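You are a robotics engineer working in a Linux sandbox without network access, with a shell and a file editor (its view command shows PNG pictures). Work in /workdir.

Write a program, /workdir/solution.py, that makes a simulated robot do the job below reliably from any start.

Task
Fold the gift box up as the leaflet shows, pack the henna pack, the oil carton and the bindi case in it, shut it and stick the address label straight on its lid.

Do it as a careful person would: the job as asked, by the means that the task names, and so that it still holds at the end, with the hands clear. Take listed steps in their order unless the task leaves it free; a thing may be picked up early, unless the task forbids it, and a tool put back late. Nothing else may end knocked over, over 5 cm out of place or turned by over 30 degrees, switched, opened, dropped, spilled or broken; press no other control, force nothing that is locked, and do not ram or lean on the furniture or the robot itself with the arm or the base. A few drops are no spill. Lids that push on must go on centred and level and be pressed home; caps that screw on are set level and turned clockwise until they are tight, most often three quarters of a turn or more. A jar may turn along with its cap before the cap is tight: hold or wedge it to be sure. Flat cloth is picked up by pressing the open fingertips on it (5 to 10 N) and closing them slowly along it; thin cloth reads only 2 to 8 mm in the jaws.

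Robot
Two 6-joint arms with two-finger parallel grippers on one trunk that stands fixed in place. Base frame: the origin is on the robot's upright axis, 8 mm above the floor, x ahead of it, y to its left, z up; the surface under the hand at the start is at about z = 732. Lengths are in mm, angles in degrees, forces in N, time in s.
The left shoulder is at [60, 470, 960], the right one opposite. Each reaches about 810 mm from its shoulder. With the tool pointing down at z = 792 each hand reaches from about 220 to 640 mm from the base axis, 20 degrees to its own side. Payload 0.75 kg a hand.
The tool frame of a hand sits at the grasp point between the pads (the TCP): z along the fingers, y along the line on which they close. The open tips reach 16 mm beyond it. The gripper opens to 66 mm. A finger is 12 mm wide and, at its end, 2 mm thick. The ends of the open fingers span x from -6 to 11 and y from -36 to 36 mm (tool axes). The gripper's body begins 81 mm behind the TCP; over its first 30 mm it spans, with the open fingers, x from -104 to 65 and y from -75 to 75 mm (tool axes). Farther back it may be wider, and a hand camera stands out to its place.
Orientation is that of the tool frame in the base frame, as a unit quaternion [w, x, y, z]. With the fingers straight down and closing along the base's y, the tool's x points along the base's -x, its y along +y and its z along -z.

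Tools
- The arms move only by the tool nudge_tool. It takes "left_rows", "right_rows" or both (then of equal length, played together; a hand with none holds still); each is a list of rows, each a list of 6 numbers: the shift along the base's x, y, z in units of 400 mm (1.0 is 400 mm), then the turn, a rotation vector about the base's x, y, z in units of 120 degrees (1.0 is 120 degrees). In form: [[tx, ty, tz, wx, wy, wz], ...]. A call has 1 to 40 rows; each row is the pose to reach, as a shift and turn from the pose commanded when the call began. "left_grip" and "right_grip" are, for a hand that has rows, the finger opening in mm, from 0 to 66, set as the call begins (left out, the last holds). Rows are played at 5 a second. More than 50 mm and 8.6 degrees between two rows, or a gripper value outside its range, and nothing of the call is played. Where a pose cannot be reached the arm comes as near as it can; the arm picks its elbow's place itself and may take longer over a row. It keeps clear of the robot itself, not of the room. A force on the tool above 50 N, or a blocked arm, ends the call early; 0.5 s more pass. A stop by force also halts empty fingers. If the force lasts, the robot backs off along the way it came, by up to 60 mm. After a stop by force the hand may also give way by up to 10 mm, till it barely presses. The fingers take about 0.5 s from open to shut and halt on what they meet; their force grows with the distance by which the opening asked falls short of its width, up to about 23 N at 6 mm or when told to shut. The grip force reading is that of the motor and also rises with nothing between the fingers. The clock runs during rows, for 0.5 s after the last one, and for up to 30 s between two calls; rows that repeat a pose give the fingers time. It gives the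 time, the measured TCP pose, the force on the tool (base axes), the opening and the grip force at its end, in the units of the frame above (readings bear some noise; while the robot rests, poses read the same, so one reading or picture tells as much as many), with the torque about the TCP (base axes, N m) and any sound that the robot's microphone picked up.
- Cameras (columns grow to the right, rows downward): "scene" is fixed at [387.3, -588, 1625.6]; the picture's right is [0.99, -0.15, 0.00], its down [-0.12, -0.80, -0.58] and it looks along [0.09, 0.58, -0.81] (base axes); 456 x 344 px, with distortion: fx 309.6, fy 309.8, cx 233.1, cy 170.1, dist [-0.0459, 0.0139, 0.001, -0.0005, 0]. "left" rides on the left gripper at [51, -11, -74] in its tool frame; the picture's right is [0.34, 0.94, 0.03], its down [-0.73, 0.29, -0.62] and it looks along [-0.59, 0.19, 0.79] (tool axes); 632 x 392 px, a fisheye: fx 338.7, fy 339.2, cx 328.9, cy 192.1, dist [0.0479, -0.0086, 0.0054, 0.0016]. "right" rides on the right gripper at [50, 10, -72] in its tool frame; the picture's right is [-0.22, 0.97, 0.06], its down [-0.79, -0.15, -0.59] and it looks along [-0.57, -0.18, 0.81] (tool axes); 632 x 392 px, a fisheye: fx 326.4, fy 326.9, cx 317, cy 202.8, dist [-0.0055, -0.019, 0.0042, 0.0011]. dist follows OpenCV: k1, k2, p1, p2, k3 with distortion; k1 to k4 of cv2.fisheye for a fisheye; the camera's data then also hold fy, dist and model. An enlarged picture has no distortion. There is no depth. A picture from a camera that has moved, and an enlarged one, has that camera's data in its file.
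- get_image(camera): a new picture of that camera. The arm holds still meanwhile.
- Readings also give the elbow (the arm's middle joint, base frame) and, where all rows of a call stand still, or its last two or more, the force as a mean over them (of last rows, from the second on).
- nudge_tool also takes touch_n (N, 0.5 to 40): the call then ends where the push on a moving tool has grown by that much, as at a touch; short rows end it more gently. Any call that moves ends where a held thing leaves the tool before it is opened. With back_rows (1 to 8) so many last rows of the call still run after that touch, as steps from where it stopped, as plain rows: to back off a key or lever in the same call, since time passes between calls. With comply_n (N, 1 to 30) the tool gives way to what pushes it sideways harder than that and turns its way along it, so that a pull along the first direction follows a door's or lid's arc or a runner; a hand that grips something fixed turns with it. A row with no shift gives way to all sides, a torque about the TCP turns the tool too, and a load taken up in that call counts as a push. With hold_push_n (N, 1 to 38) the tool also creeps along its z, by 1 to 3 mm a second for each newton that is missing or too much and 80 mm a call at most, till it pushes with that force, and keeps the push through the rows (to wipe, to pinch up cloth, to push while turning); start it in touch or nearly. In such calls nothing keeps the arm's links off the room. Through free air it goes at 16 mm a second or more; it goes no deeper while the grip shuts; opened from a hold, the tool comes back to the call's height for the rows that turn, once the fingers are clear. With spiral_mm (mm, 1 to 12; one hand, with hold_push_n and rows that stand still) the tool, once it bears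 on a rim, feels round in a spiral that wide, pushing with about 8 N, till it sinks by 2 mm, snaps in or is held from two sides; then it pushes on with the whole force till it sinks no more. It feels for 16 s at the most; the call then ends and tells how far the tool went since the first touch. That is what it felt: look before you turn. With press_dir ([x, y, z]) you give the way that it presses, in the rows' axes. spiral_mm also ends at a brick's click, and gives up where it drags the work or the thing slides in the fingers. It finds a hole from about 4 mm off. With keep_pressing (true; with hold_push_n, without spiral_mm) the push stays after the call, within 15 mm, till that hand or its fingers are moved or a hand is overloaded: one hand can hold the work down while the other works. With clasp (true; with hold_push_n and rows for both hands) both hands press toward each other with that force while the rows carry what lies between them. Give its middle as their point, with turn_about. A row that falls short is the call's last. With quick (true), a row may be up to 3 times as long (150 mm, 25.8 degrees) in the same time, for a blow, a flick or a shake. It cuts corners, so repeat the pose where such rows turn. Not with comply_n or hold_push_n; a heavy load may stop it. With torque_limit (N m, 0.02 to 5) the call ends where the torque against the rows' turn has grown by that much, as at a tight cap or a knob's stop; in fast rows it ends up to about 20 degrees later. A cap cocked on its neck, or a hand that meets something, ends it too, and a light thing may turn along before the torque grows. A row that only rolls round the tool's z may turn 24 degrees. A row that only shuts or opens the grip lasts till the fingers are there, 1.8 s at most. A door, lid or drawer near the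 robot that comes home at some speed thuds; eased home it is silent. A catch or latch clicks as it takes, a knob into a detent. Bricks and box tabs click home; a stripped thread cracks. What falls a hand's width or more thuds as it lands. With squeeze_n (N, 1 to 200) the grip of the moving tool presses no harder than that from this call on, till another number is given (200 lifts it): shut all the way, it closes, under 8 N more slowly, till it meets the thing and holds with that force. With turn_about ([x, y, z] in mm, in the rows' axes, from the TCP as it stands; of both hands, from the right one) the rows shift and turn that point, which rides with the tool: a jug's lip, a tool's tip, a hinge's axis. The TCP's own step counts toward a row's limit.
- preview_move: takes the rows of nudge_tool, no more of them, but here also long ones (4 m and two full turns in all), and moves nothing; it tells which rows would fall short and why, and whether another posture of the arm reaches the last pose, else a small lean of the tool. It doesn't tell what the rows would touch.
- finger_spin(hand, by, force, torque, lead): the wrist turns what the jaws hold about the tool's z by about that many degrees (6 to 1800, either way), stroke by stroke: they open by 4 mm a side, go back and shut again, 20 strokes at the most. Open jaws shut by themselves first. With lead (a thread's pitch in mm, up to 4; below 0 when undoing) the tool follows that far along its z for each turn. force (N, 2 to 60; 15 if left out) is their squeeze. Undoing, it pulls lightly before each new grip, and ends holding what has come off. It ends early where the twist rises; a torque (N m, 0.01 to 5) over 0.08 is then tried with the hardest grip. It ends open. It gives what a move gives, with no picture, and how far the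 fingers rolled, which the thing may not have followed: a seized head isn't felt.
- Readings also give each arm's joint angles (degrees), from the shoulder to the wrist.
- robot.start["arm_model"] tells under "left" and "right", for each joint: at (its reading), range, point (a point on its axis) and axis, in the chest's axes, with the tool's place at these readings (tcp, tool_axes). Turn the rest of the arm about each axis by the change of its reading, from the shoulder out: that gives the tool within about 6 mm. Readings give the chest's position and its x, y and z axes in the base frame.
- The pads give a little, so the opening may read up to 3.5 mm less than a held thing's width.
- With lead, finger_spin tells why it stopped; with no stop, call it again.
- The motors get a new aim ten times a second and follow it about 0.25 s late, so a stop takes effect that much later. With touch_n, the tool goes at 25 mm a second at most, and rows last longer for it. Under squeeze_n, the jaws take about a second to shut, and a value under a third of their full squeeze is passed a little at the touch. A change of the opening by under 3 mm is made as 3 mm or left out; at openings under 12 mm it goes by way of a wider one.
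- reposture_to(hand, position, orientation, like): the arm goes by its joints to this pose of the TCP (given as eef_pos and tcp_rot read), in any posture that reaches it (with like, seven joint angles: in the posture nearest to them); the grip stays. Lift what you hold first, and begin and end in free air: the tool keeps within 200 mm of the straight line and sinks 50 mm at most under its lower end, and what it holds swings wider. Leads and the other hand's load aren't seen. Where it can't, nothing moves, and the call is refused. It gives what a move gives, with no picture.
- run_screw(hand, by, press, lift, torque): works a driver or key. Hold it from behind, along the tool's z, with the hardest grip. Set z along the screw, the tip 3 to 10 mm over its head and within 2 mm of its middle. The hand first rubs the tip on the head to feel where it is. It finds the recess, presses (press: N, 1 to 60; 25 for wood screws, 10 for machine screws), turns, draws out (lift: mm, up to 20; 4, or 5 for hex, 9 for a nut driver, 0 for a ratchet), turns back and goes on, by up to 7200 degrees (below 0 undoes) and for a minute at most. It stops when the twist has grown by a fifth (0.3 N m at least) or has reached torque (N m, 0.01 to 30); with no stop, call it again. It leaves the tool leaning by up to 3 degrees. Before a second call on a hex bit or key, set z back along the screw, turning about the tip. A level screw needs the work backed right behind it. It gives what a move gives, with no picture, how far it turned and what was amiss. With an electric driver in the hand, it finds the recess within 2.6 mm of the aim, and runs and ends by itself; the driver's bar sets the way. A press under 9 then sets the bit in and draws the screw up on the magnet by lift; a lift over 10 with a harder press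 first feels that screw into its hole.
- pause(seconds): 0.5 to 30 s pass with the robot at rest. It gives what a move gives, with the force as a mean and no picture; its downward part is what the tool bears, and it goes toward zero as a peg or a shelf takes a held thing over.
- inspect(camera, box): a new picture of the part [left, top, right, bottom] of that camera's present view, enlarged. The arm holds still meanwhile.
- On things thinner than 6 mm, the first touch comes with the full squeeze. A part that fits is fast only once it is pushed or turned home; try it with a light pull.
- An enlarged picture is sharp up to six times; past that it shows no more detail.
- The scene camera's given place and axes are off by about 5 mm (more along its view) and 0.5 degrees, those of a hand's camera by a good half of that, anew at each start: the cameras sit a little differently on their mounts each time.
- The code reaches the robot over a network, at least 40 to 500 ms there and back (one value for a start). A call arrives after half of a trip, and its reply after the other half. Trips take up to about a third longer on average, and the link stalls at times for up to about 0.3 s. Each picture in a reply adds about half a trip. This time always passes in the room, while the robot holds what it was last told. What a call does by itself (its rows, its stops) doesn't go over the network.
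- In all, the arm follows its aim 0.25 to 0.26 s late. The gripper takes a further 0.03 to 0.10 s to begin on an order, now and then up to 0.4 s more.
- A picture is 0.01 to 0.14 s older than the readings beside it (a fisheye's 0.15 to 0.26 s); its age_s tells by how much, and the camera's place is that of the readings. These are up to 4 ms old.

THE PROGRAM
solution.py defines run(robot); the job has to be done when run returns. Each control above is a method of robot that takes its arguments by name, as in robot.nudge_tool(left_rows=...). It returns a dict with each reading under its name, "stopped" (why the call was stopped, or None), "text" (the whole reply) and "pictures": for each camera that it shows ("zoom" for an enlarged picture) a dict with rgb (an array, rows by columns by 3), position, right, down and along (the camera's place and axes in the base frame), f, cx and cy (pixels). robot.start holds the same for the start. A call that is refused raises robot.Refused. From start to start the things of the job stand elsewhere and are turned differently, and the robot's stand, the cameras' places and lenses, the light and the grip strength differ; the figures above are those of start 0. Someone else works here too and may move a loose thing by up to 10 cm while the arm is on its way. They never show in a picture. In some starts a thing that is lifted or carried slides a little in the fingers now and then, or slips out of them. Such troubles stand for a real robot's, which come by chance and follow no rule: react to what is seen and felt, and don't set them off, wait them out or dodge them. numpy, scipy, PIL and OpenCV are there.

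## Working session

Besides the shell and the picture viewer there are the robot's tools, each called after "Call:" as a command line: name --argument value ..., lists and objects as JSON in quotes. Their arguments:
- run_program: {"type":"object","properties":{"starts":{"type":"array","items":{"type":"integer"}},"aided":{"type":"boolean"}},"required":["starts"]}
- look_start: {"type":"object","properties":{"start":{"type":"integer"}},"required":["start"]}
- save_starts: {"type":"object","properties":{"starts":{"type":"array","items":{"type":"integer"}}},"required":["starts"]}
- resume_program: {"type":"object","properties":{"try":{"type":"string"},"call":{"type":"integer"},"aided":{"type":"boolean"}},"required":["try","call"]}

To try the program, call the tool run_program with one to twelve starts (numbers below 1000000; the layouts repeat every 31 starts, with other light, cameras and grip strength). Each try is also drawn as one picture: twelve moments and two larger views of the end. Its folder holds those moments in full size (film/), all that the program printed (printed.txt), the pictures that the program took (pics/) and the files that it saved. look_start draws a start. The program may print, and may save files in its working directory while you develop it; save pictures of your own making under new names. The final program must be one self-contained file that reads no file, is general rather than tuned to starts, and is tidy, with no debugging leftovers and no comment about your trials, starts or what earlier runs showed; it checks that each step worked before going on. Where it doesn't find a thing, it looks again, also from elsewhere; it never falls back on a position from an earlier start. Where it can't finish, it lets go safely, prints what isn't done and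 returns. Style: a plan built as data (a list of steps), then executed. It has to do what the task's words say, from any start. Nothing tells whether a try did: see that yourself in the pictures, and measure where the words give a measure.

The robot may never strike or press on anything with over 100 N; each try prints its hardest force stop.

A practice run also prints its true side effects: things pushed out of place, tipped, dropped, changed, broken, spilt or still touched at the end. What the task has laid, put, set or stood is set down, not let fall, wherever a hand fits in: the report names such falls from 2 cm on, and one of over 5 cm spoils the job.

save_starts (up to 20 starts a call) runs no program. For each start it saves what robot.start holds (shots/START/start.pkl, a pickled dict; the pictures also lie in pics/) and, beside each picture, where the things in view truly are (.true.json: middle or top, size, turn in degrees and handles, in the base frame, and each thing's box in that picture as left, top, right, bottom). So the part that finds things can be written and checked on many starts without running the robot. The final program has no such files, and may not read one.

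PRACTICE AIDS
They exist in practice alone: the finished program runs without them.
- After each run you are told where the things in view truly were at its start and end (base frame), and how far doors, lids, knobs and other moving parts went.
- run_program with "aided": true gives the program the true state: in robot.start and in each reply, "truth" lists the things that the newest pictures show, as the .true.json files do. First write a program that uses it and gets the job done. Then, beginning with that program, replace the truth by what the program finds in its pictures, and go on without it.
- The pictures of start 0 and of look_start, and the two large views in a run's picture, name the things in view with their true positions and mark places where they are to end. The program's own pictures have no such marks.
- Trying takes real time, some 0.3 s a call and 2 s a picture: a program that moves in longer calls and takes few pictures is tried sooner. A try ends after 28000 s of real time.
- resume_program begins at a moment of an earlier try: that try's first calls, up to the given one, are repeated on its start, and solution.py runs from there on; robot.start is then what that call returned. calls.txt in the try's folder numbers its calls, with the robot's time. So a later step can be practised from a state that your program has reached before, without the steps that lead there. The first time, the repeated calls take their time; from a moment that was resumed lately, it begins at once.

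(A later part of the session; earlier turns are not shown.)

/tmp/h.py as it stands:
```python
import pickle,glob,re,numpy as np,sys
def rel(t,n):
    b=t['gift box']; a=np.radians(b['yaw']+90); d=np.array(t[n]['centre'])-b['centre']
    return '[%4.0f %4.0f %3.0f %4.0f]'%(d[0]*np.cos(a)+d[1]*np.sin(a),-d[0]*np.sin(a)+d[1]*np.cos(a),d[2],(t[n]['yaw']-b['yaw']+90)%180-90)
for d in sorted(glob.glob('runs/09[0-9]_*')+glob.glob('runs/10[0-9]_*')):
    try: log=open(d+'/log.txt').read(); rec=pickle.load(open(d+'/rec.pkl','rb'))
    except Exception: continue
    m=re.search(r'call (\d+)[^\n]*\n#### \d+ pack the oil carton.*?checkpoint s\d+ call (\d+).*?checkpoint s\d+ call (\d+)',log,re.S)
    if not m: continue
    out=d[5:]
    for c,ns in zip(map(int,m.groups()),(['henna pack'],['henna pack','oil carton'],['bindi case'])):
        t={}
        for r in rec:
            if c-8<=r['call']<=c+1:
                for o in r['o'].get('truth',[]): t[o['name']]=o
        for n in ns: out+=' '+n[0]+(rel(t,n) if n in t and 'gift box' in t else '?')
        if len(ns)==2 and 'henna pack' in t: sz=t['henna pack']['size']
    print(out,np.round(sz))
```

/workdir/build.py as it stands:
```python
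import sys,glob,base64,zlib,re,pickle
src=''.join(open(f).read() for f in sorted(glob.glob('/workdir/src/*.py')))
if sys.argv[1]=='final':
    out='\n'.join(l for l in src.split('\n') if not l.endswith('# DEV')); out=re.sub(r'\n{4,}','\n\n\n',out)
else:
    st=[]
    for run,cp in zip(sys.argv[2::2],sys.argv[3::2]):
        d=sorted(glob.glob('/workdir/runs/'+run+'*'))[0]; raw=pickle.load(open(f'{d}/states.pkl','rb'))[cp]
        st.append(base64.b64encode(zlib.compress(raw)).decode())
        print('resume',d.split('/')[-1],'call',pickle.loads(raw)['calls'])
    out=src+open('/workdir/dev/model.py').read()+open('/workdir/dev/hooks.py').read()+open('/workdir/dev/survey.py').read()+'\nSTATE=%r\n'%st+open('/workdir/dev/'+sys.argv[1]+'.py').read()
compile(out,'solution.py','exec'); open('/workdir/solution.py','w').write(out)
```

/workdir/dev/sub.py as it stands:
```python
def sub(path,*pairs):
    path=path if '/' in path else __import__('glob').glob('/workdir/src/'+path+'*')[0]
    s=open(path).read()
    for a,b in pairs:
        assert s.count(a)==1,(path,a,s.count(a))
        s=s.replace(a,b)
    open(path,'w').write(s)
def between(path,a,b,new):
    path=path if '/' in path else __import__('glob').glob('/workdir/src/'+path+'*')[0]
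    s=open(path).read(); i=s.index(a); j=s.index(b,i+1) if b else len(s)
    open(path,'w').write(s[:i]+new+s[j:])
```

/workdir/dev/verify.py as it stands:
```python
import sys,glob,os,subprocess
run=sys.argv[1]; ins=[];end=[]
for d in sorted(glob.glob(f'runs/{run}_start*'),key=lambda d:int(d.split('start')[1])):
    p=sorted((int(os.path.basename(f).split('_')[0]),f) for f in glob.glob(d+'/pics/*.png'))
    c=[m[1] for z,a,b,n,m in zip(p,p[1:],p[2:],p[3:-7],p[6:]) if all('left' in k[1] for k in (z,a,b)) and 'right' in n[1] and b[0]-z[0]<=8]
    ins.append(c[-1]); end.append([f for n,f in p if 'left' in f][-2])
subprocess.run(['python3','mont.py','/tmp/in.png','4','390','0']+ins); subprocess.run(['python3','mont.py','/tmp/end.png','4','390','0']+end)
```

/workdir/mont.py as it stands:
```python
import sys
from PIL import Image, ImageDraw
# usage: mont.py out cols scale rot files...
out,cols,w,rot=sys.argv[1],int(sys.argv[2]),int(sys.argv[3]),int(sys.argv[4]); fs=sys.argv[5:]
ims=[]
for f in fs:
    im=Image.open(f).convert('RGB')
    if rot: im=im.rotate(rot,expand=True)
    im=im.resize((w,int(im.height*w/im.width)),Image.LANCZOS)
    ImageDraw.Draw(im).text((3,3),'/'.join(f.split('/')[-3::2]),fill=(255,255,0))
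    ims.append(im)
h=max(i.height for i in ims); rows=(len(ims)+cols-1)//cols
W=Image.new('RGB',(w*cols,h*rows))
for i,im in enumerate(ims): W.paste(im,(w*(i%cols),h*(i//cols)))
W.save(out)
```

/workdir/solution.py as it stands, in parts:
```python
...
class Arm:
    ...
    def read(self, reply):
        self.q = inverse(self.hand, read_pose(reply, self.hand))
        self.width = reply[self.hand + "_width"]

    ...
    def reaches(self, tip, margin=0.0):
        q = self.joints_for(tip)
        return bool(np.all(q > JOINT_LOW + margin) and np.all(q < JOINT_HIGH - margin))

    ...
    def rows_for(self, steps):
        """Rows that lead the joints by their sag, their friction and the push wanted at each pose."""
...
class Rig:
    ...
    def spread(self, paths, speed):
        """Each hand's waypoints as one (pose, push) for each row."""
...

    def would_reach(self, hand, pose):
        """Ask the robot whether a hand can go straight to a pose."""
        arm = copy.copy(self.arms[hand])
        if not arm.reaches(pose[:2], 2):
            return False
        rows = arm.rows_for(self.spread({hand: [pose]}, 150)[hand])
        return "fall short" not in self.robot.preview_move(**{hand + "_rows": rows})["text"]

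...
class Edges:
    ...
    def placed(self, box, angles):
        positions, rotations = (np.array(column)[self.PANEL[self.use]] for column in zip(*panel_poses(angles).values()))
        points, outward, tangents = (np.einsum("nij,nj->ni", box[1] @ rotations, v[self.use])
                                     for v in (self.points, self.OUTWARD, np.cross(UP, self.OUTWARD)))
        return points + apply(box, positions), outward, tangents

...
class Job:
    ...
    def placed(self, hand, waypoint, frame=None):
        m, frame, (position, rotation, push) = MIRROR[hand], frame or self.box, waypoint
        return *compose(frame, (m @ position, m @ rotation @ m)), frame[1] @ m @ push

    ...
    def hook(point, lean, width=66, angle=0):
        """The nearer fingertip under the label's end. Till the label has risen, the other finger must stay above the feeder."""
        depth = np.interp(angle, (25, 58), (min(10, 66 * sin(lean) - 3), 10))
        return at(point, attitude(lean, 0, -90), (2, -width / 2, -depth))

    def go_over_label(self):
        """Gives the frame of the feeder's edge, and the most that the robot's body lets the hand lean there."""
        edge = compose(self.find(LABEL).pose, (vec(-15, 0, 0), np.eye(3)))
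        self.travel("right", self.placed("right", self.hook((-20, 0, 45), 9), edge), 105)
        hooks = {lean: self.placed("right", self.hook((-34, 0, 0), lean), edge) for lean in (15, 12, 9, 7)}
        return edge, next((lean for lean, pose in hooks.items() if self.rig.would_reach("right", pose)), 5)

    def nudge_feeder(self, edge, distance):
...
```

```bash
cd /workdir && grep -n would_reach src/* && python3 - <<'E'
exec(open('/workdir/dev/sub.py').read())
sub('20',('''    def would_reach(self, hand, pose):
        """Ask the robot whether a hand can go straight to a pose."""
        arm = copy.copy(self.arms[hand])
        if not arm.reaches(pose[:2], 2):
            return False
        rows = arm.rows_for(self.spread({hand: [pose]}, 150)[hand])''','''    def would_reach(self, hand, path):
        """Ask the robot whether a hand can follow a path from where it is."""
        arm = copy.copy(self.arms[hand])
        if not all(arm.reaches(pose[:2], 2) for pose in path):
            return False
        rows = arm.rows_for(self.spread({hand: path}, 150)[hand])'''))
sub('65',('''        hooks = {lean: self.placed("right", self.hook((-34, 0, 0), lean), edge) for lean in (15, 12, 9, 7)}
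        return edge, next((lean for lean, pose in hooks.items() if self.rig.would_reach("right", pose)), 5)
''','''        for lean in (15, 12, 9, 7):
            hooking, pinching = self.hook((-34, 0, 0), lean), self.hook((-15, 0, 16), lean, 0, 58)
            if self.rig.would_reach("right", [self.placed("right", waypoint, edge) for waypoint in (hooking, pinching)]):
                return edge, lean
        return edge, 5
'''))
E
cp solution.py /tmp/final_112.py; sed -i '1s/.*/FIRST,STOP=None,{18:21}/' dev/full.py; python3 build.py full 109_start61 s18
```

```text
src/20_motion.py:192:    def would_reach(self, hand, pose):
src/65_label.py:15:        return edge, next((lean for lean, pose in hooks.items() if self.rig.would_reach("right", pose)), 5)
resume 109_start61 call 380
```

Call:
resume_program --try "109_start61" --call 380 --aided true

```text
start 61: the program ran to its end; ended at 1096 s after 129 calls; force stops 0; side effects: none; picture: runs/114_start61/film.png
truly, at the start (base frame, mm): gift box middle [366.0, -70.0, 751.0], turned -100.0 degrees; henna pack middle [472.0, 287.0, 766.0], turned 14.0 degrees; gift box inside top [370.0, -71.0, 752.0], turned -100.0 degrees; oil carton middle [442.0, 353.0, 768.0], turned -123.0 degrees; bindi case middle [399.0, 449.0, 766.0], turned -83.0 degrees; address label middle [446.0, -357.0, 824.0], turned -70.0 degrees; gift box front wall middle [290.0, -57.0, 751.0], turned to 0.0 degrees (shut 90.0, open 0.0); gift box right outer wall middle [347.0, -183.0, 751.0], turned to -0.0 degrees (shut 90.0, open 0.0); gift box right front ear middle [273.0, -163.0, 751.0], turned to -0.0 degrees (shut 90.0, open 0.0); gift box back wall middle [443.0, -83.0, 751.0], turned to -0.0 degrees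 (shut 90.0, open 0.0); gift box right wall top middle [342.0, -213.0, 751.0], turned to -0.0 degrees (shut 90.0, open 0.0); gift box right back ear middle [424.0, -189.0, 751.0], turned to 0.0 degrees (shut 90.0, open 0.0); gift box right inner wall middle [337.0, -241.0, 751.0], turned to -0.0 degrees (shut 90.0, open 0.0); gift box left front ear middle [309.0, 49.0, 751.0], turned to -0.0 degrees (shut 90.0, open 0.0); gift box left outer wall middle [386.0, 43.0, 751.0], turned to -0.0 degrees (shut 90.0, open 0.0); gift box left back ear middle [460.0, 23.0, 751.0], turned to 0.0 degrees (shut 90.0, open 0.0)
truly, at the end (base frame, mm): gift box middle [382.0, 2.0, 751.0], turned -90.0 degrees; henna pack middle [413.0, 5.0, 761.0], turned 86.0 degrees; gift box inside top [386.0, 2.0, 752.0], turned -90.0 degrees; oil carton middle [380.0, -32.0, 763.0], turned -89.0 degrees; bindi case middle [373.0, 41.0, 761.0], turned 180.0 degrees; address label middle [446.0, -357.0, 824.0], turned -70.0 degrees; gift board middle [434.0, 364.0, 753.0], turned -164.0 degrees; label feeder middle [487.0, -342.0, 787.0], turned -70.0 degrees; gift box left lid wing middle [435.0, 98.0, 854.0], turned to -6.1 degrees (shut 90.0, open 0.0); gift box right lid wing middle [432.0, -95.0, 854.0], turned to -0.2 degrees (shut 90.0, open 0.0); gift box left wall top middle [382.0, 87.0, 804.0], turned to 83.7 degrees (shut 90.0, open 0.0); gift box right wall top middle [382.0, -84.0, 804.0], turned to 86.1 degrees (shut 90.0, open 0.0); gift box left outer wall middle [382.0, 90.0, 777.0], turned to 89.5 degrees (shut 90.0, open 0.0); gift box left front ear middle [353.0, 87.0, 776.0], turned to 89.4 degrees (shut 90.0, open 0.0); gift box left inner wall middle [382.0, 83.0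, 779.0], turned to 95.5 degrees (shut 90.0, open 0.0); gift box right outer wall middle [382.0, -87.0, 777.0], turned to 89.5 degrees (shut 90.0, open 0.0)
truly, parts that move: gift box front wall turns from 90 (shut) to 0 (open) degrees: 0 at the start, 0 to 134.8 on the way, 89.2 at the end; gift box right outer wall turns from 90 (shut) to 0 (open) degrees: -0 at the start, -0.1 to 91.9 on the way, 89.5 at the end; gift box right front ear turns from 90 (shut) to 0 (open) degrees: -0 at the start, -1.1 to 156.9 on the way, 89.4 at the end; gift box back wall turns from 90 (shut) to 0 (open) degrees: -0 at the start, -0 to 106.4 on the way, 89.2 at the end; gift box right wall top turns from 90 (shut) to 0 (open) degrees: -0 at the start, -0 to 98 on the way, 86.1 at the end; gift box right back ear turns from 90 (shut) to 0 (open) degrees: 0 at the start, -1.2 to 155.2 on the way, 89.4 at the end; gift box right inner wall turns from 90 (shut) to 0 (open) degrees: -0 at the start, -0 to 114.5 on the way, 93.1 at the end; gift box left front ear turns from 90 (shut) to 0 (open) degrees: -0 at the start, -1.2 to 163.1 on the way, 89.4 at the end
OK
```

```bash
cd /workdir && sed -i "s/glob.glob('runs\/09\[0-9\]_\*')+glob.glob('runs\/10\[0-9\]_\*')/glob.glob('runs\/'+sys.argv[1]+'_*')/" /tmp/h.py && cp /tmp/h.py dev/slots.py && python3 dev/slots.py 113; ./V 113_start61 19 19 200 | tail -10
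```

```text
ls: cannot access 'runs/113_start61*': No such file or directory
awk: fatal: cannot open file `/log.txt' for reading: No such file or directory
```

```bash
cd /workdir && python3 dev/slots.py 114; ./V 114_start61 18 19 200 | grep -A7 watch; sed -i '1s/.*/FIRST,STOP=None,{}/' dev/full.py; ls runs/112_start88/pics | grep png | awk -F_ '$1>505 && $1<590' | tr '\n' ' '; d=runs/112_start88/pics; python3 mont.py /tmp/m.png 3 520 0 $d/524_left.png $d/527_left.png $d/558_left.png; sed -n '/^47[5-9]/,/^49[5]/p' runs/112_start88/calls.txt | awk '{printf "%s %s %s | ", $1,$2,$4}'
```

```text
114_start61 h[  19    3  10   -1] h[  25    3  10    1] o[  -3  -31  12    0] b[  -9   39  10  -90] [125.  30.  17.]
  watch 64 of 68
#407 L [-30 185 100] e[1.2 0.2 -0.1] F[5 -5 -2] w30 |  
#408 L [14 0 50] e[-0.7 1 -0.6] F[-2 3 1] w30 |  
#409 L [30 0 19] e[-2.7 0.9 -0.8] F[-3 6 2] w30 | box[383,2,751] 
#410 L [30 0 19] e[-2.6 1 -0.7] F[1 -1 1] w38 | box[382,2,751] F=89 lid=4 
#411 L [14 0 50] e[-0.1 1.7 -1.6] F[3 -7 -3] w38 |  
#412 L [-30 185 100] e[-0.1 -1.6 0.7] F[3 -5 -1] w38 |  
  seen [380.   4.] -0.1 err [-0.9  0.3] -0.4 Lw 0/-6 Lt 90/84 Li 90/96
--
  watch 65 of 67
#450 L [-30 185 100] e[-0.7 2.3 0.5] F[4 -4 -2] w25 |  
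#451 L [-10 -34 49] e[-2.5 3.9 -5.2] F[-5 8 0] w25 | box[383,2,751] 
#452 L [-3 -34 14] e[-0.6 -3.2 2.3] F[-6 9 3] w25 | box[387,-1,751] lid=3 
#453 L [-3 -34 14] e[-0.8 -2.6 2.6] F[-3 4 0] w38 | box[380,0,751] B=89 lid=-1 
#454 L [-10 -34 49] e[-0.9 1.4 -0.5] F[5 -9 -2] w38 | box[382,2,751] lid=3 
#455 L [-30 185 100] e[1.1 0.4 1.9] F[2 -4 -1] w38 |  
  seen [381.   4.] -0.0 err [-0.1  0.7] -0.3 Lw 0/-6 Lt 90/84 Li 90/96
509_right.png 512_left.png 515_left.png 518_left.png 521_left.png 524_left.png 527_left.png 543_left.png 544_right.png 546_right.png 549_right.png 552_left.png 555_left.png 558_left.png 561_left.png 565_left.png 568_left.png 574_right.png 584_left.png 585_right.png 587_right.png 475 1115.0 nudge_tool | 476 1118.7 nudge_tool | 477 1121.1 nudge_tool | 478 1122.1 nudge_tool | 479 1123.4 nudge_tool | 480 1124.7 nudge_tool | 481 1126.5 nudge_tool | 482 1127.8 nudge_tool | 483 1129.0 nudge_tool | 484 1130.9 nudge_tool | 485 1132.7 nudge_tool | 486 1135.8 nudge_tool | 487 1137.1 nudge_tool | 488 1137.4 get_image | 489 1138.0 get_image | 490 1141.6 nudge_tool | 491 1142.0 get_image | 492 1145.5 nudge_tool | 493 1148.5 nudge_tool | 494 1148.9 get_image | 495 1154.4 nudge_tool | 
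```

View /tmp/m.png

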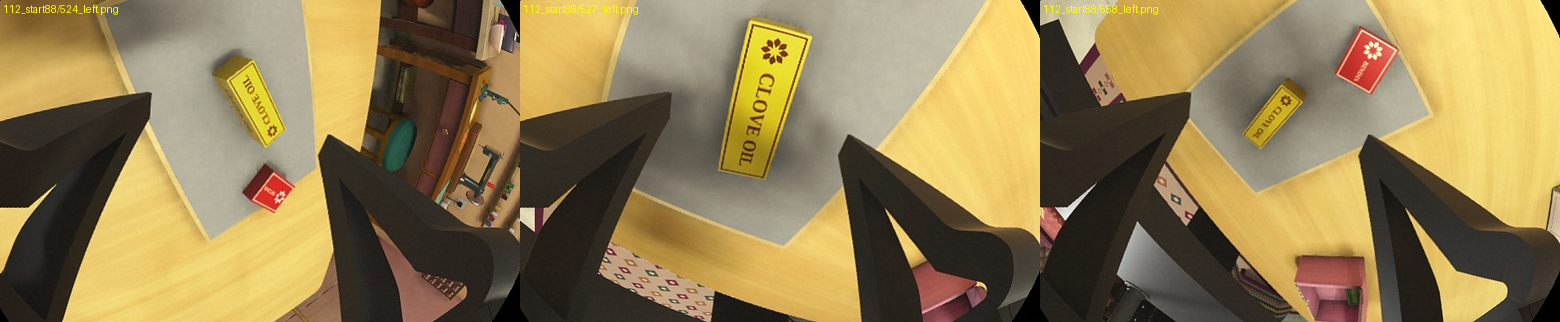

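```bash
cd /workdir && python3 build.py final && awk 'length>140' solution.py | wc -l && grep -c "DEV\|pickle\|truth" solution.py; cp solution.py dev/solution_115.py; python3 -c "import solution"
```

```text
0
0
```

Call:
run_program --starts '[100,101,102,103,104,105,106,107,109,110,111,112]'

```text
start 100: the program ran to its end; ended at 1475 s after 676 calls; force stops 0; side effects: none; picture: runs/115_start100/film.png
truly, at the start (base frame, mm): gift box middle [372.0, -31.0, 738.0], turned -73.0 degrees; henna pack middle [600.0, 404.0, 753.0], turned 4.0 degrees; gift box inside top [376.0, -30.0, 739.0], turned -73.0 degrees; oil carton middle [557.0, 333.0, 755.0], turned -29.0 degrees; bindi case middle [582.0, 258.0, 752.0], turned 45.0 degrees; address label middle [297.0, -369.0, 811.0], turned -123.0 degrees; gift box front wall middle [298.0, -54.0, 738.0], turned to 0.0 degrees (shut 90.0, open 0.0); gift box right front ear middle [330.0, -156.0, 738.0], turned to -0.0 degrees (shut 90.0, open 0.0); gift box left front ear middle [267.0, 48.0, 738.0], turned to -0.0 degrees (shut 90.0, open 0.0); gift box right outer wall middle [406.0, -141.0, 738.0], turned to -0.0 degrees (shut 90.0, open 0.0); gift box left outer wall middle [338.0, 79.0, 738.0], turned to -0.0 degrees (shut 90.0, open 0.0); gift box right wall top middle [415.0, -170.0, 738.0], turned to -0.0 degrees (shut 90.0, open 0.0); gift box back wall middle [447.0, -8.0, 738.0], turned to -0.0 degrees (shut 90.0, open 0.0); gift box left wall top middle [329.0, 107.0, 738.0], turned to -0.0 degrees (shut 90.0, open 0.0); gift box right inner wall middle [423.0, -197.0, 738.0], turned to -0.0 degrees (shut 90.0, open 0.0); gift box right back ear middle [477.0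, -111.0, 738.0], turned to 0.0 degrees (shut 90.0, open 0.0)
truly, at the end (base frame, mm): address label middle [388.0, 3.0, 790.0], turned -90.0 degrees; label feeder middle [334.0, -393.0, 774.0], turned -123.0 degrees; gift box left wall top middle [387.0, 90.0, 791.0], turned to 91.6 degrees (shut 90.0, open 0.0); gift board middle [583.0, 331.0, 740.0], turned -14.0 degrees; gift box right wall top middle [388.0, -81.0, 791.0], turned to 87.8 degrees (shut 90.0, open 0.0); gift box left outer wall middle [387.0, 93.0, 764.0], turned to 89.5 degrees (shut 90.0, open 0.0); gift box left inner wall middle [387.0, 86.0, 765.0], turned to 87.6 degrees (shut 90.0, open 0.0); gift box right outer wall middle [388.0, -84.0, 764.0], turned to 89.5 degrees (shut 90.0, open 0.0); gift box right inner wall middle [388.0, -77.0, 765.0], turned to 91.5 degrees (shut 90.0, open 0.0); gift box lid middle [388.0, 5.0, 788.0], turned to 91.5 degrees (shut 90.0, open 0.0)
truly, parts that move: gift box front wall turns from 90 (shut) to 0 (open) degrees: 0 at the start, 0 to 137.4 on the way, 89.3 at the end; gift box right front ear turns from 90 (shut) to 0 (open) degrees: -0 at the start, -5.6 to 162.1 on the way, 89.4 at the end; gift box left front ear turns from 90 (shut) to 0 (open) degrees: -0 at the start, -5.6 to 153.4 on the way, 89.4 at the end; gift box right outer wall turns from 90 (shut) to 0 (open) degrees: -0 at the start, -0.1 to 91.9 on the way, 89.5 at the end; gift box left outer wall turns from 90 (shut) to 0 (open) degrees: -0 at the start, -0 to 90.5 on the way, 89.5 at the end; gift box right wall top turns from 90 (shut) to 0 (open) degrees: -0 at the start, -0.6 to 98.6 on the way, 87.8 at the end; gift box back wall turns from 90 (shut) to 0 (open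) degrees: -0 at the start, -0 to 109.4 on the way, 91.2 at the end; gift box left wall top turns from 90 (shut) to 0 (open) degrees: -0 at the start, -0.3 to 98.5 on the way, 91.6 at the end
The box is folded, packed, shut and labelled.

start 101: the program ran to its end; ended at 1612 s after 677 calls; force stops 0; side effects: none; picture: runs/115_start101/film.png
truly, at the start (base frame, mm): gift box middle [335.0, 2.0, 751.0], turned -88.0 degrees; henna pack middle [397.0, 277.0, 766.0], turned -52.0 degrees; gift box inside top [339.0, 2.0, 752.0], turned -88.0 degrees; oil carton middle [489.0, 335.0, 768.0], turned 27.0 degrees; bindi case middle [554.0, 380.0, 765.0], turned 37.0 degrees; address label middle [341.0, -351.0, 825.0], turned -93.0 degrees; gift box right outer wall middle [339.0, -113.0, 751.0], turned to -0.0 degrees (shut 90.0, open 0.0); gift box right wall top middle [340.0, -143.0, 751.0], turned to -0.0 degrees (shut 90.0, open 0.0); gift box right back ear middle [415.0, -103.0, 751.0], turned to 0.0 degrees (shut 90.0, open 0.0); gift box right front ear middle [262.0, -108.0, 751.0], turned to -0.0 degrees (shut 90.0, open 0.0); gift box right inner wall middle [341.0, -172.0, 751.0], turned to -0.0 degrees (shut 90.0, open 0.0); gift box back wall middle [413.0, 4.0, 751.0], turned to -0.0 degrees (shut 90.0, open 0.0); gift box front wall middle [257.0, -1.0, 751.0], turned to 0.0 degrees (shut 90.0, open 0.0); gift box left inner wall middle [330.0, 175.0, 751.0], turned to -0.0 degrees (shut 90.0, open 0.0); gift box left wall top middle [331.0, 146.0, 751.0], turned to -0.0 degrees (shut 90.0, open 0.0); gift box right lid wing middle [493.0, -90.0, 751.0], turned to 0.0 degrees (shut 90.0, open 0.0)
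truly, at the end (base frame, mm): address label middle [377.0, 32.0, 803.0], turned -87.0 degrees; label feeder middle [385.0, -353.0, 787.0], turned -93.0 degrees; gift board middle [486.0, 343.0, 753.0], turned 132.0 degrees; gift box left wall top middle [373.0, 119.0, 804.0], turned to 94.8 degrees (shut 90.0, open 0.0); gift box left outer wall middle [373.0, 123.0, 778.0], turned to 89.5 degrees (shut 90.0, open 0.0); gift box left lid wing middle [375.0, 112.0, 782.0], turned to 89.0 degrees (shut 90.0, open 0.0); gift box left inner wall middle [374.0, 116.0, 778.0], turned to 84.4 degrees (shut 90.0, open 0.0); gift box right wall top middle [382.0, -51.0, 804.0], turned to 90.6 degrees (shut 90.0, open 0.0); gift box right outer wall middle [382.0, -54.0, 778.0], turned to 89.5 degrees (shut 90.0, open 0.0); gift box right inner wall middle [382.0, -47.0, 778.0], turned to 88.6 degrees (shut 90.0, open 0.0); gift box right lid wing middle [382.0, -43.0, 782.0], turned to 88.8 degrees (shut 90.0, open 0.0); gift box lid middle [378.0, 34.0, 802.0], turned to 91.5 degrees (shut 90.0, open 0.0); gift box front wall middle [326.0, 32.0, 777.0], turned to 89.3 degrees (shut 90.0, open 0.0); gift box tuck flap middle [329.0, 32.0, 776.0], turned to 88.0 degrees (shut 90.0, open 0.0); gift box back wall middle [429.0, 37.0, 778.0], turned to 91.2 degrees (shut 90.0, open 0.0)
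truly, parts that move: gift box right outer wall turns from 90 (shut) to 0 (open) degrees: -0 at the start, -0.3 to 91.4 on the way, 89.5 at the end; gift box right wall top turns from 90 (shut) to 0 (open) degrees: -0 at the start, -0.6 to 98.5 on the way, 90.6 at the end; gift box right back ear turns from 90 (shut) to 0 (open) degrees: 0 at the start, -5.6 to 152 on the way, 89.4 at the end; gift box right front ear turns from 90 (shut) to 0 (open) degrees: -0 at the start, -4.6 to 160 on the way, 89.5 at the end; gift box right inner wall turns from 90 (shut) to 0 (open) degrees: -0 at the start, -0 to 111.5 on the way, 88.6 at the end; gift box back wall turns from 90 (shut) to 0 (open) degrees: -0 at the start, -0 to 110.5 on the way, 91.2 at the end; gift box front wall turns from 90 (shut) to 0 (open) degrees: 0 at the start, 0 to 136.8 on the way, 89.3 at the end; gift box left inner wall turns from 90 (shut) to 0 (open) degrees: -0 at the start, -0 to 106.9 on the way, 84.4 at the end
The box is folded, packed, shut and labelled.

start 102: the program ran to its end; ended at 1671 s after 685 calls; force stops 0; side effects: none; picture: runs/115_start102/film.png
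truly, at the start (base frame, mm): gift box middle [356.0, 79.0, 750.0], turned -119.0 degrees; henna pack middle [260.0, 308.0, 765.0], turned -14.0 degrees; gift box inside top [360.0, 77.0, 752.0], turned -119.0 degrees; oil carton middle [314.0, 393.0, 767.0], turned -103.0 degrees; bindi case middle [326.0, 472.0, 764.0], turned -25.0 degrees; address label middle [417.0, -300.0, 824.0], turned -65.0 degrees; gift box right outer wall middle [301.0, -22.0, 750.0], turned to -0.0 degrees (shut 90.0, open 0.0); gift box right front ear middle [238.0, 22.0, 750.0], turned to -0.0 degrees (shut 90.0, open 0.0); gift box right wall top middle [287.0, -48.0, 750.0], turned to -0.0 degrees (shut 90.0, open 0.0); gift box front wall middle [288.0, 116.0, 750.0], turned to 0.0 degrees (shut 90.0, open 0.0); gift box right inner wall middle [273.0, -74.0, 750.0], turned to 0.0 degrees (shut 90.0, open 0.0); gift box right back ear middle [372.0, -52.0, 750.0], turned to 0.0 degrees (shut 90.0, open 0.0); gift box back wall middle [425.0, 42.0, 750.0], turned to -0.0 degrees (shut 90.0, open 0.0); gift box right lid wing middle [446.0, -80.0, 750.0], turned to 0.0 degrees (shut 90.0, open 0.0); gift box left front ear middle [340.0, 210.0, 750.0], turned to -0.0 degrees (shut 90.0, open 0.0); gift box left outer wall middle [411.0, 180.0, 750.0], turned to -0.0 degrees (shut 90.0, open 0.0)
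truly, at the end (base frame, mm): address label middle [387.0, 7.0, 803.0], turned -90.0 degrees; gift board middle [287.0, 398.0, 752.0], turned 172.0 degrees; label feeder middle [457.0, -281.0, 786.0], turned -65.0 degrees; gift box left wall top middle [386.0, 91.0, 803.0], turned to 94.5 degrees (shut 90.0, open 0.0); gift box right wall top middle [389.0, -79.0, 803.0], turned to 94.8 degrees (shut 90.0, open 0.0); gift box left outer wall middle [386.0, 95.0, 777.0], turned to 89.5 degrees (shut 90.0, open 0.0); gift box right outer wall middle [389.0, -82.0, 777.0], turned to 89.5 degrees (shut 90.0, open 0.0); gift box left inner wall middle [386.0, 88.0, 777.0], turned to 84.7 degrees (shut 90.0, open 0.0); gift box right inner wall middle [389.0, -75.0, 777.0], turned to 84.4 degrees (shut 90.0, open 0.0); gift box right lid wing middle [390.0, -71.0, 782.0], turned to 88.8 degrees (shut 90.0, open 0.0); gift box lid middle [388.0, 6.0, 801.0], turned to 91.5 degrees (shut 90.0, open 0.0); gift box front wall middle [336.0, 5.0, 776.0], turned to 89.3 degrees (shut 90.0, open 0.0); gift box tuck flap middle [339.0, 5.0, 776.0], turned to 88.0 degrees (shut 90.0, open 0.0)
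truly, parts that move: gift box right outer wall turns from 90 (shut) to 0 (open) degrees: -0 at the start, -0 to 91.6 on the way, 89.5 at the end; gift box right front ear turns from 90 (shut) to 0 (open) degrees: -0 at the start, -4.2 to 160.3 on the way, 89.4 at the end; gift box right wall top turns from 90 (shut) to 0 (open) degrees: -0 at the start, -0.7 to 98.8 on the way, 94.8 at the end; gift box front wall turns from 90 (shut) to 0 (open) degrees: 0 at the start, 0 to 136.6 on the way, 89.3 at the end; gift box right inner wall turns from 90 (shut) to 0 (open) degrees: 0 at the start, 0 to 113.3 on the way, 84.4 at the end; gift box right back ear turns from 90 (shut) to 0 (open) degrees: 0 at the start, -4.1 to 150.2 on the way, 89.4 at the end; gift box back wall turns from 90 (shut) to 0 (open) degrees: -0 at the start, -0 to 108.7 on the way, 91.2 at the end; gift box right lid wing turns from 90 (shut) to 0 (open) degrees: 0 at the start, -19.7 to 146 on the way, 88.8 at the end
The box is folded, packed, shut and labelled.

start 103: the program ran to its end; ended at 1436 s after 694 calls; force stops 0; side effects: none; picture: runs/115_start103/film.png
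truly, at the start (base frame, mm): gift box middle [300.0, -40.0, 746.0], turned -97.0 degrees; henna pack middle [500.0, 186.0, 762.0], turned -12.0 degrees; gift box inside top [304.0, -41.0, 748.0], turned -97.0 degrees; oil carton middle [502.0, 261.0, 764.0], turned -129.0 degrees; bindi case middle [542.0, 363.0, 761.0], turned 74.0 degrees; address label middle [340.0, -368.0, 820.0], turned -106.0 degrees; gift box left inner wall middle [320.0, 132.0, 746.0], turned to -0.0 degrees (shut 90.0, open 0.0); gift box left wall top middle [317.0, 104.0, 746.0], turned to -0.0 degrees (shut 90.0, open 0.0); gift box left outer wall middle [313.0, 74.0, 746.0], turned to -0.0 degrees (shut 90.0, open 0.0); gift box left back ear middle [389.0, 57.0, 746.0], turned to 0.0 degrees (shut 90.0, open 0.0); gift box left lid wing middle [465.0, 37.0, 746.0], turned to 0.0 degrees (shut 90.0, open 0.0); gift board middle [522.0, 283.0, 749.0], turned 163.0 degrees; gift box left front ear middle [237.0, 75.0, 746.0], turned to -0.0 degrees (shut 90.0, open 0.0); gift box right outer wall middle [287.0, -154.0, 746.0], turned to -0.0 degrees (shut 90.0, open 0.0); gift box right front ear middle [212.0, -138.0, 746.0], turned to -0.0 degrees (shut 90.0, open 0.0); gift box front wall middle [223.0, -31.0, 746.0], turned to 0.0 degrees (shut 90.0, open 0.0)
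truly, at the end (base frame, mm): address label middle [375.0, -3.0, 799.0], turned -91.0 degrees; label feeder middle [382.0, -380.0, 782.0], turned -106.0 degrees; gift board middle [522.0, 283.0, 749.0], turned 163.0 degrees; gift box right wall top middle [375.0, -86.0, 799.0], turned to 86.9 degrees (shut 90.0, open 0.0); gift box left wall top middle [375.0, 84.0, 799.0], turned to 87.4 degrees (shut 90.0, open 0.0); gift box right outer wall middle [375.0, -90.0, 773.0], turned to 89.5 degrees (shut 90.0, open 0.0); gift box left outer wall middle [375.0, 87.0, 773.0], turned to 89.5 degrees (shut 90.0, open 0.0); gift box right inner wall middle [375.0, -83.0, 774.0], turned to 92.3 degrees (shut 90.0, open 0.0); gift box left inner wall middle [375.0, 80.0, 774.0], turned to 91.8 degrees (shut 90.0, open 0.0); gift box left lid wing middle [375.0, 76.0, 778.0], turned to 88.8 degrees (shut 90.0, open 0.0); gift box lid middle [375.0, -1.0, 797.0], turned to 91.5 degrees (shut 90.0, open 0.0)
truly, parts that move: gift box left inner wall turns from 90 (shut) to 0 (open) degrees: -0 at the start, -0 to 111.8 on the way, 91.8 at the end; gift box left wall top turns from 90 (shut) to 0 (open) degrees: -0 at the start, -0.6 to 98.7 on the way, 87.4 at the end; gift box left outer wall turns from 90 (shut) to 0 (open) degrees: -0 at the start, -0.1 to 90.5 on the way, 89.5 at the end; gift box left back ear turns from 90 (shut) to 0 (open) degrees: 0 at the start, -5.4 to 151.5 on the way, 89.4 at the end; gift box left lid wing turns from 90 (shut) to 0 (open) degrees: 0 at the start, -19.9 to 147.3 on the way, 88.8 at the end; gift box left front ear turns from 90 (shut) to 0 (open) degrees: -0 at the start, -3.6 to 160.7 on the way, 89.4 at the end; gift box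 right outer wall turns from 90 (shut) to 0 (open) degrees: -0 at the start, -0 to 91.4 on the way, 89.5 at the end; gift box right front ear turns from 90 (shut) to 0 (open) degrees: -0 at the start, -3.6 to 155 on the way, 89.4 at the end
The box is folded, packed, shut and labelled.

start 104: the program ran to its end; ended at 1543 s after 676 calls; force stops 0; side effects: none; picture: runs/115_start104/film.png
truly, at the start (base frame, mm): gift box middle [373.0, 26.0, 741.0], turned -101.0 degrees; henna pack middle [505.0, 242.0, 756.0], turned -20.0 degrees; gift box inside top [377.0, 25.0, 743.0], turned -101.0 degrees; oil carton middle [501.0, 334.0, 759.0], turned 65.0 degrees; bindi case middle [537.0, 418.0, 755.0], turned -166.0 degrees; address label middle [471.0, -363.0, 815.0], turned -122.0 degrees; gift box right outer wall middle [351.0, -87.0, 741.0], turned to -0.0 degrees (shut 90.0, open 0.0); gift box right wall top middle [345.0, -116.0, 741.0], turned to -0.0 degrees (shut 90.0, open 0.0); gift box right inner wall middle [339.0, -145.0, 741.0], turned to 0.0 degrees (shut 90.0, open 0.0); gift box right front ear middle [277.0, -65.0, 741.0], turned to -0.0 degrees (shut 90.0, open 0.0); gift box left inner wall middle [407.0, 196.0, 741.0], turned to -0.0 degrees (shut 90.0, open 0.0); gift box right back ear middle [427.0, -94.0, 741.0], turned to 0.0 degrees (shut 90.0, open 0.0); gift box left wall top middle [401.0, 168.0, 741.0], turned to -0.0 degrees (shut 90.0, open 0.0); gift box left front ear middle [318.0, 146.0, 741.0], turned to -0.0 degrees (shut 90.0, open 0.0); gift box left outer wall middle [395.0, 139.0, 741.0], turned to -0.0 degrees (shut 90.0, open 0.0); gift box front wall middle [297.0, 41.0, 741.0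], turned to 0.0 degrees (shut 90.0, open 0.0)
truly, at the end (base frame, mm): gift box inside top [391.0, -3.0, 743.0], turned -85.0 degrees; address label middle [388.0, -4.0, 794.0], turned -85.0 degrees; label feeder middle [508.0, -387.0, 777.0], turned -122.0 degrees; gift board middle [514.0, 336.0, 744.0], turned 170.0 degrees; gift box left wall top middle [379.0, 82.0, 794.0], turned to 94.4 degrees (shut 90.0, open 0.0); gift box right wall top middle [394.0, -88.0, 795.0], turned to 85.0 degrees (shut 90.0, open 0.0); gift box left outer wall middle [379.0, 85.0, 768.0], turned to 89.5 degrees (shut 90.0, open 0.0); gift box right outer wall middle [395.0, -92.0, 768.0], turned to 89.5 degrees (shut 90.0, open 0.0); gift box right inner wall middle [394.0, -84.0, 769.0], turned to 94.2 degrees (shut 90.0, open 0.0); gift box left inner wall middle [380.0, 78.0, 768.0], turned to 84.8 degrees (shut 90.0, open 0.0); gift box right lid wing middle [394.0, -80.0, 773.0], turned to 88.8 degrees (shut 90.0, open 0.0); gift box lid middle [387.0, -3.0, 792.0], turned to 91.5 degrees (shut 90.0, open 0.0); gift box front wall middle [335.0, -8.0, 767.0], turned to 89.3 degrees (shut 90.0, open 0.0)
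truly, parts that move: gift box right outer wall turns from 90 (shut) to 0 (open) degrees: -0 at the start, -0 to 91 on the way, 89.5 at the end; gift box right wall top turns from 90 (shut) to 0 (open) degrees: -0 at the start, -0 to 99.4 on the way, 85 at the end; gift box right inner wall turns from 90 (shut) to 0 (open) degrees: 0 at the start, 0 to 115.1 on the way, 94.2 at the end; gift box right front ear turns from 90 (shut) to 0 (open) degrees: -0 at the start, -4.4 to 157.5 on the way, 89.4 at the end; gift box left inner wall turns from 90 (shut) to 0 (open) degrees: -0 at the start, -0 to 111.8 on the way, 84.8 at the end; gift box right back ear turns from 90 (shut) to 0 (open) degrees: 0 at the start, -1.1 to 150.4 on the way, 89.4 at the end; gift box left wall top turns from 90 (shut) to 0 (open) degrees: -0 at the start, -0.6 to 98.4 on the way, 94.4 at the end; gift box left front ear turns from 90 (shut) to 0 (open) degrees: -0 at the start, -4.4 to 155.3 on the way, 89.4 at the end
The box is folded, packed, shut and labelled.

start 105: the program ran to its end; ended at 1507 s after 669 calls; force stops 0; side effects: none; picture: runs/115_start105/film.png
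truly, at the start (base frame, mm): gift box middle [324.0, -16.0, 744.0], turned -91.0 degrees; henna pack middle [565.0, 366.0, 758.0], turned 132.0 degrees; gift box inside top [328.0, -16.0, 745.0], turned -91.0 degrees; oil carton middle [484.0, 341.0, 762.0], turned -70.0 degrees; bindi case middle [451.0, 245.0, 758.0], turned -143.0 degrees; address label middle [367.0, -391.0, 818.0], turned -120.0 degrees; gift box right outer wall middle [322.0, -131.0, 744.0], turned to -0.0 degrees (shut 90.0, open 0.0); gift box right back ear middle [399.0, -124.0, 744.0], turned to 0.0 degrees (shut 90.0, open 0.0); gift box right wall top middle [322.0, -160.0, 744.0], turned to -0.0 degrees (shut 90.0, open 0.0); gift box back wall middle [402.0, -17.0, 744.0], turned to -0.0 degrees (shut 90.0, open 0.0); gift box right front ear middle [246.0, -122.0, 744.0], turned to -0.0 degrees (shut 90.0, open 0.0); gift box right inner wall middle [321.0, -189.0, 744.0], turned to -0.0 degrees (shut 90.0, open 0.0); gift box front wall middle [246.0, -15.0, 744.0], turned to 0.0 degrees (shut 90.0, open 0.0); gift box right lid wing middle [478.0, -114.0, 744.0], turned to 0.0 degrees (shut 90.0, open 0.0); gift box lid middle [478.0, -18.0, 744.0], turned to -0.0 degrees (shut 90.0, open 0.0); gift box left outer wall middle [325.0, 99.0, 744.0], turned to -0.0 degrees (shut 90.0, open 0.0)
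truly, at the end (base frame, mm): address label middle [379.0, 1.0, 796.0], turned -91.0 degrees; label feeder middle [405.0, -413.0, 780.0], turned -120.0 degrees; gift board middle [501.0, 317.0, 746.0], turned -43.0 degrees; gift box right wall top middle [378.0, -83.0, 797.0], turned to 84.7 degrees (shut 90.0, open 0.0); gift box left wall top middle [379.0, 87.0, 797.0], turned to 87.5 degrees (shut 90.0, open 0.0); gift box right outer wall middle [378.0, -87.0, 771.0], turned to 89.5 degrees (shut 90.0, open 0.0); gift box left outer wall middle [379.0, 90.0, 771.0], turned to 89.5 degrees (shut 90.0, open 0.0); gift box right inner wall middle [378.0, -80.0, 772.0], turned to 94.4 degrees (shut 90.0, open 0.0); gift box right lid wing middle [379.0, -76.0, 775.0], turned to 88.8 degrees (shut 90.0, open 0.0); gift box left inner wall middle [379.0, 83.0, 772.0], turned to 91.7 degrees (shut 90.0, open 0.0); gift box lid middle [379.0, 2.0, 795.0], turned to 91.5 degrees (shut 90.0, open 0.0)
truly, parts that move: gift box right outer wall turns from 90 (shut) to 0 (open) degrees: -0 at the start, -0.1 to 91.4 on the way, 89.5 at the end; gift box right back ear turns from 90 (shut) to 0 (open) degrees: 0 at the start, -1.1 to 155.3 on the way, 89.4 at the end; gift box right wall top turns from 90 (shut) to 0 (open) degrees: -0 at the start, -0.2 to 98 on the way, 84.7 at the end; gift box back wall turns from 90 (shut) to 0 (open) degrees: -0 at the start, -0 to 110.4 on the way, 91.2 at the end; gift box right front ear turns from 90 (shut) to 0 (open) degrees: -0 at the start, -5.2 to 156.5 on the way, 89.4 at the end; gift box right inner wall turns from 90 (shut) to 0 (open) degrees: -0 at the start, -0.1 to 110.1 on the way, 94.4 at the end; gift box front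 wall turns from 90 (shut) to 0 (open) degrees: 0 at the start, 0 to 137.2 on the way, 89.3 at the end; gift box right lid wing turns from 90 (shut) to 0 (open) degrees: 0 at the start, -0.7 to 146.1 on the way, 88.8 at the end
The box is folded, packed, shut and labelled.

start 106: the program ran to its end; ended at 1477 s after 690 calls; force stops 0; side effects: none; picture: runs/115_start106/film.png
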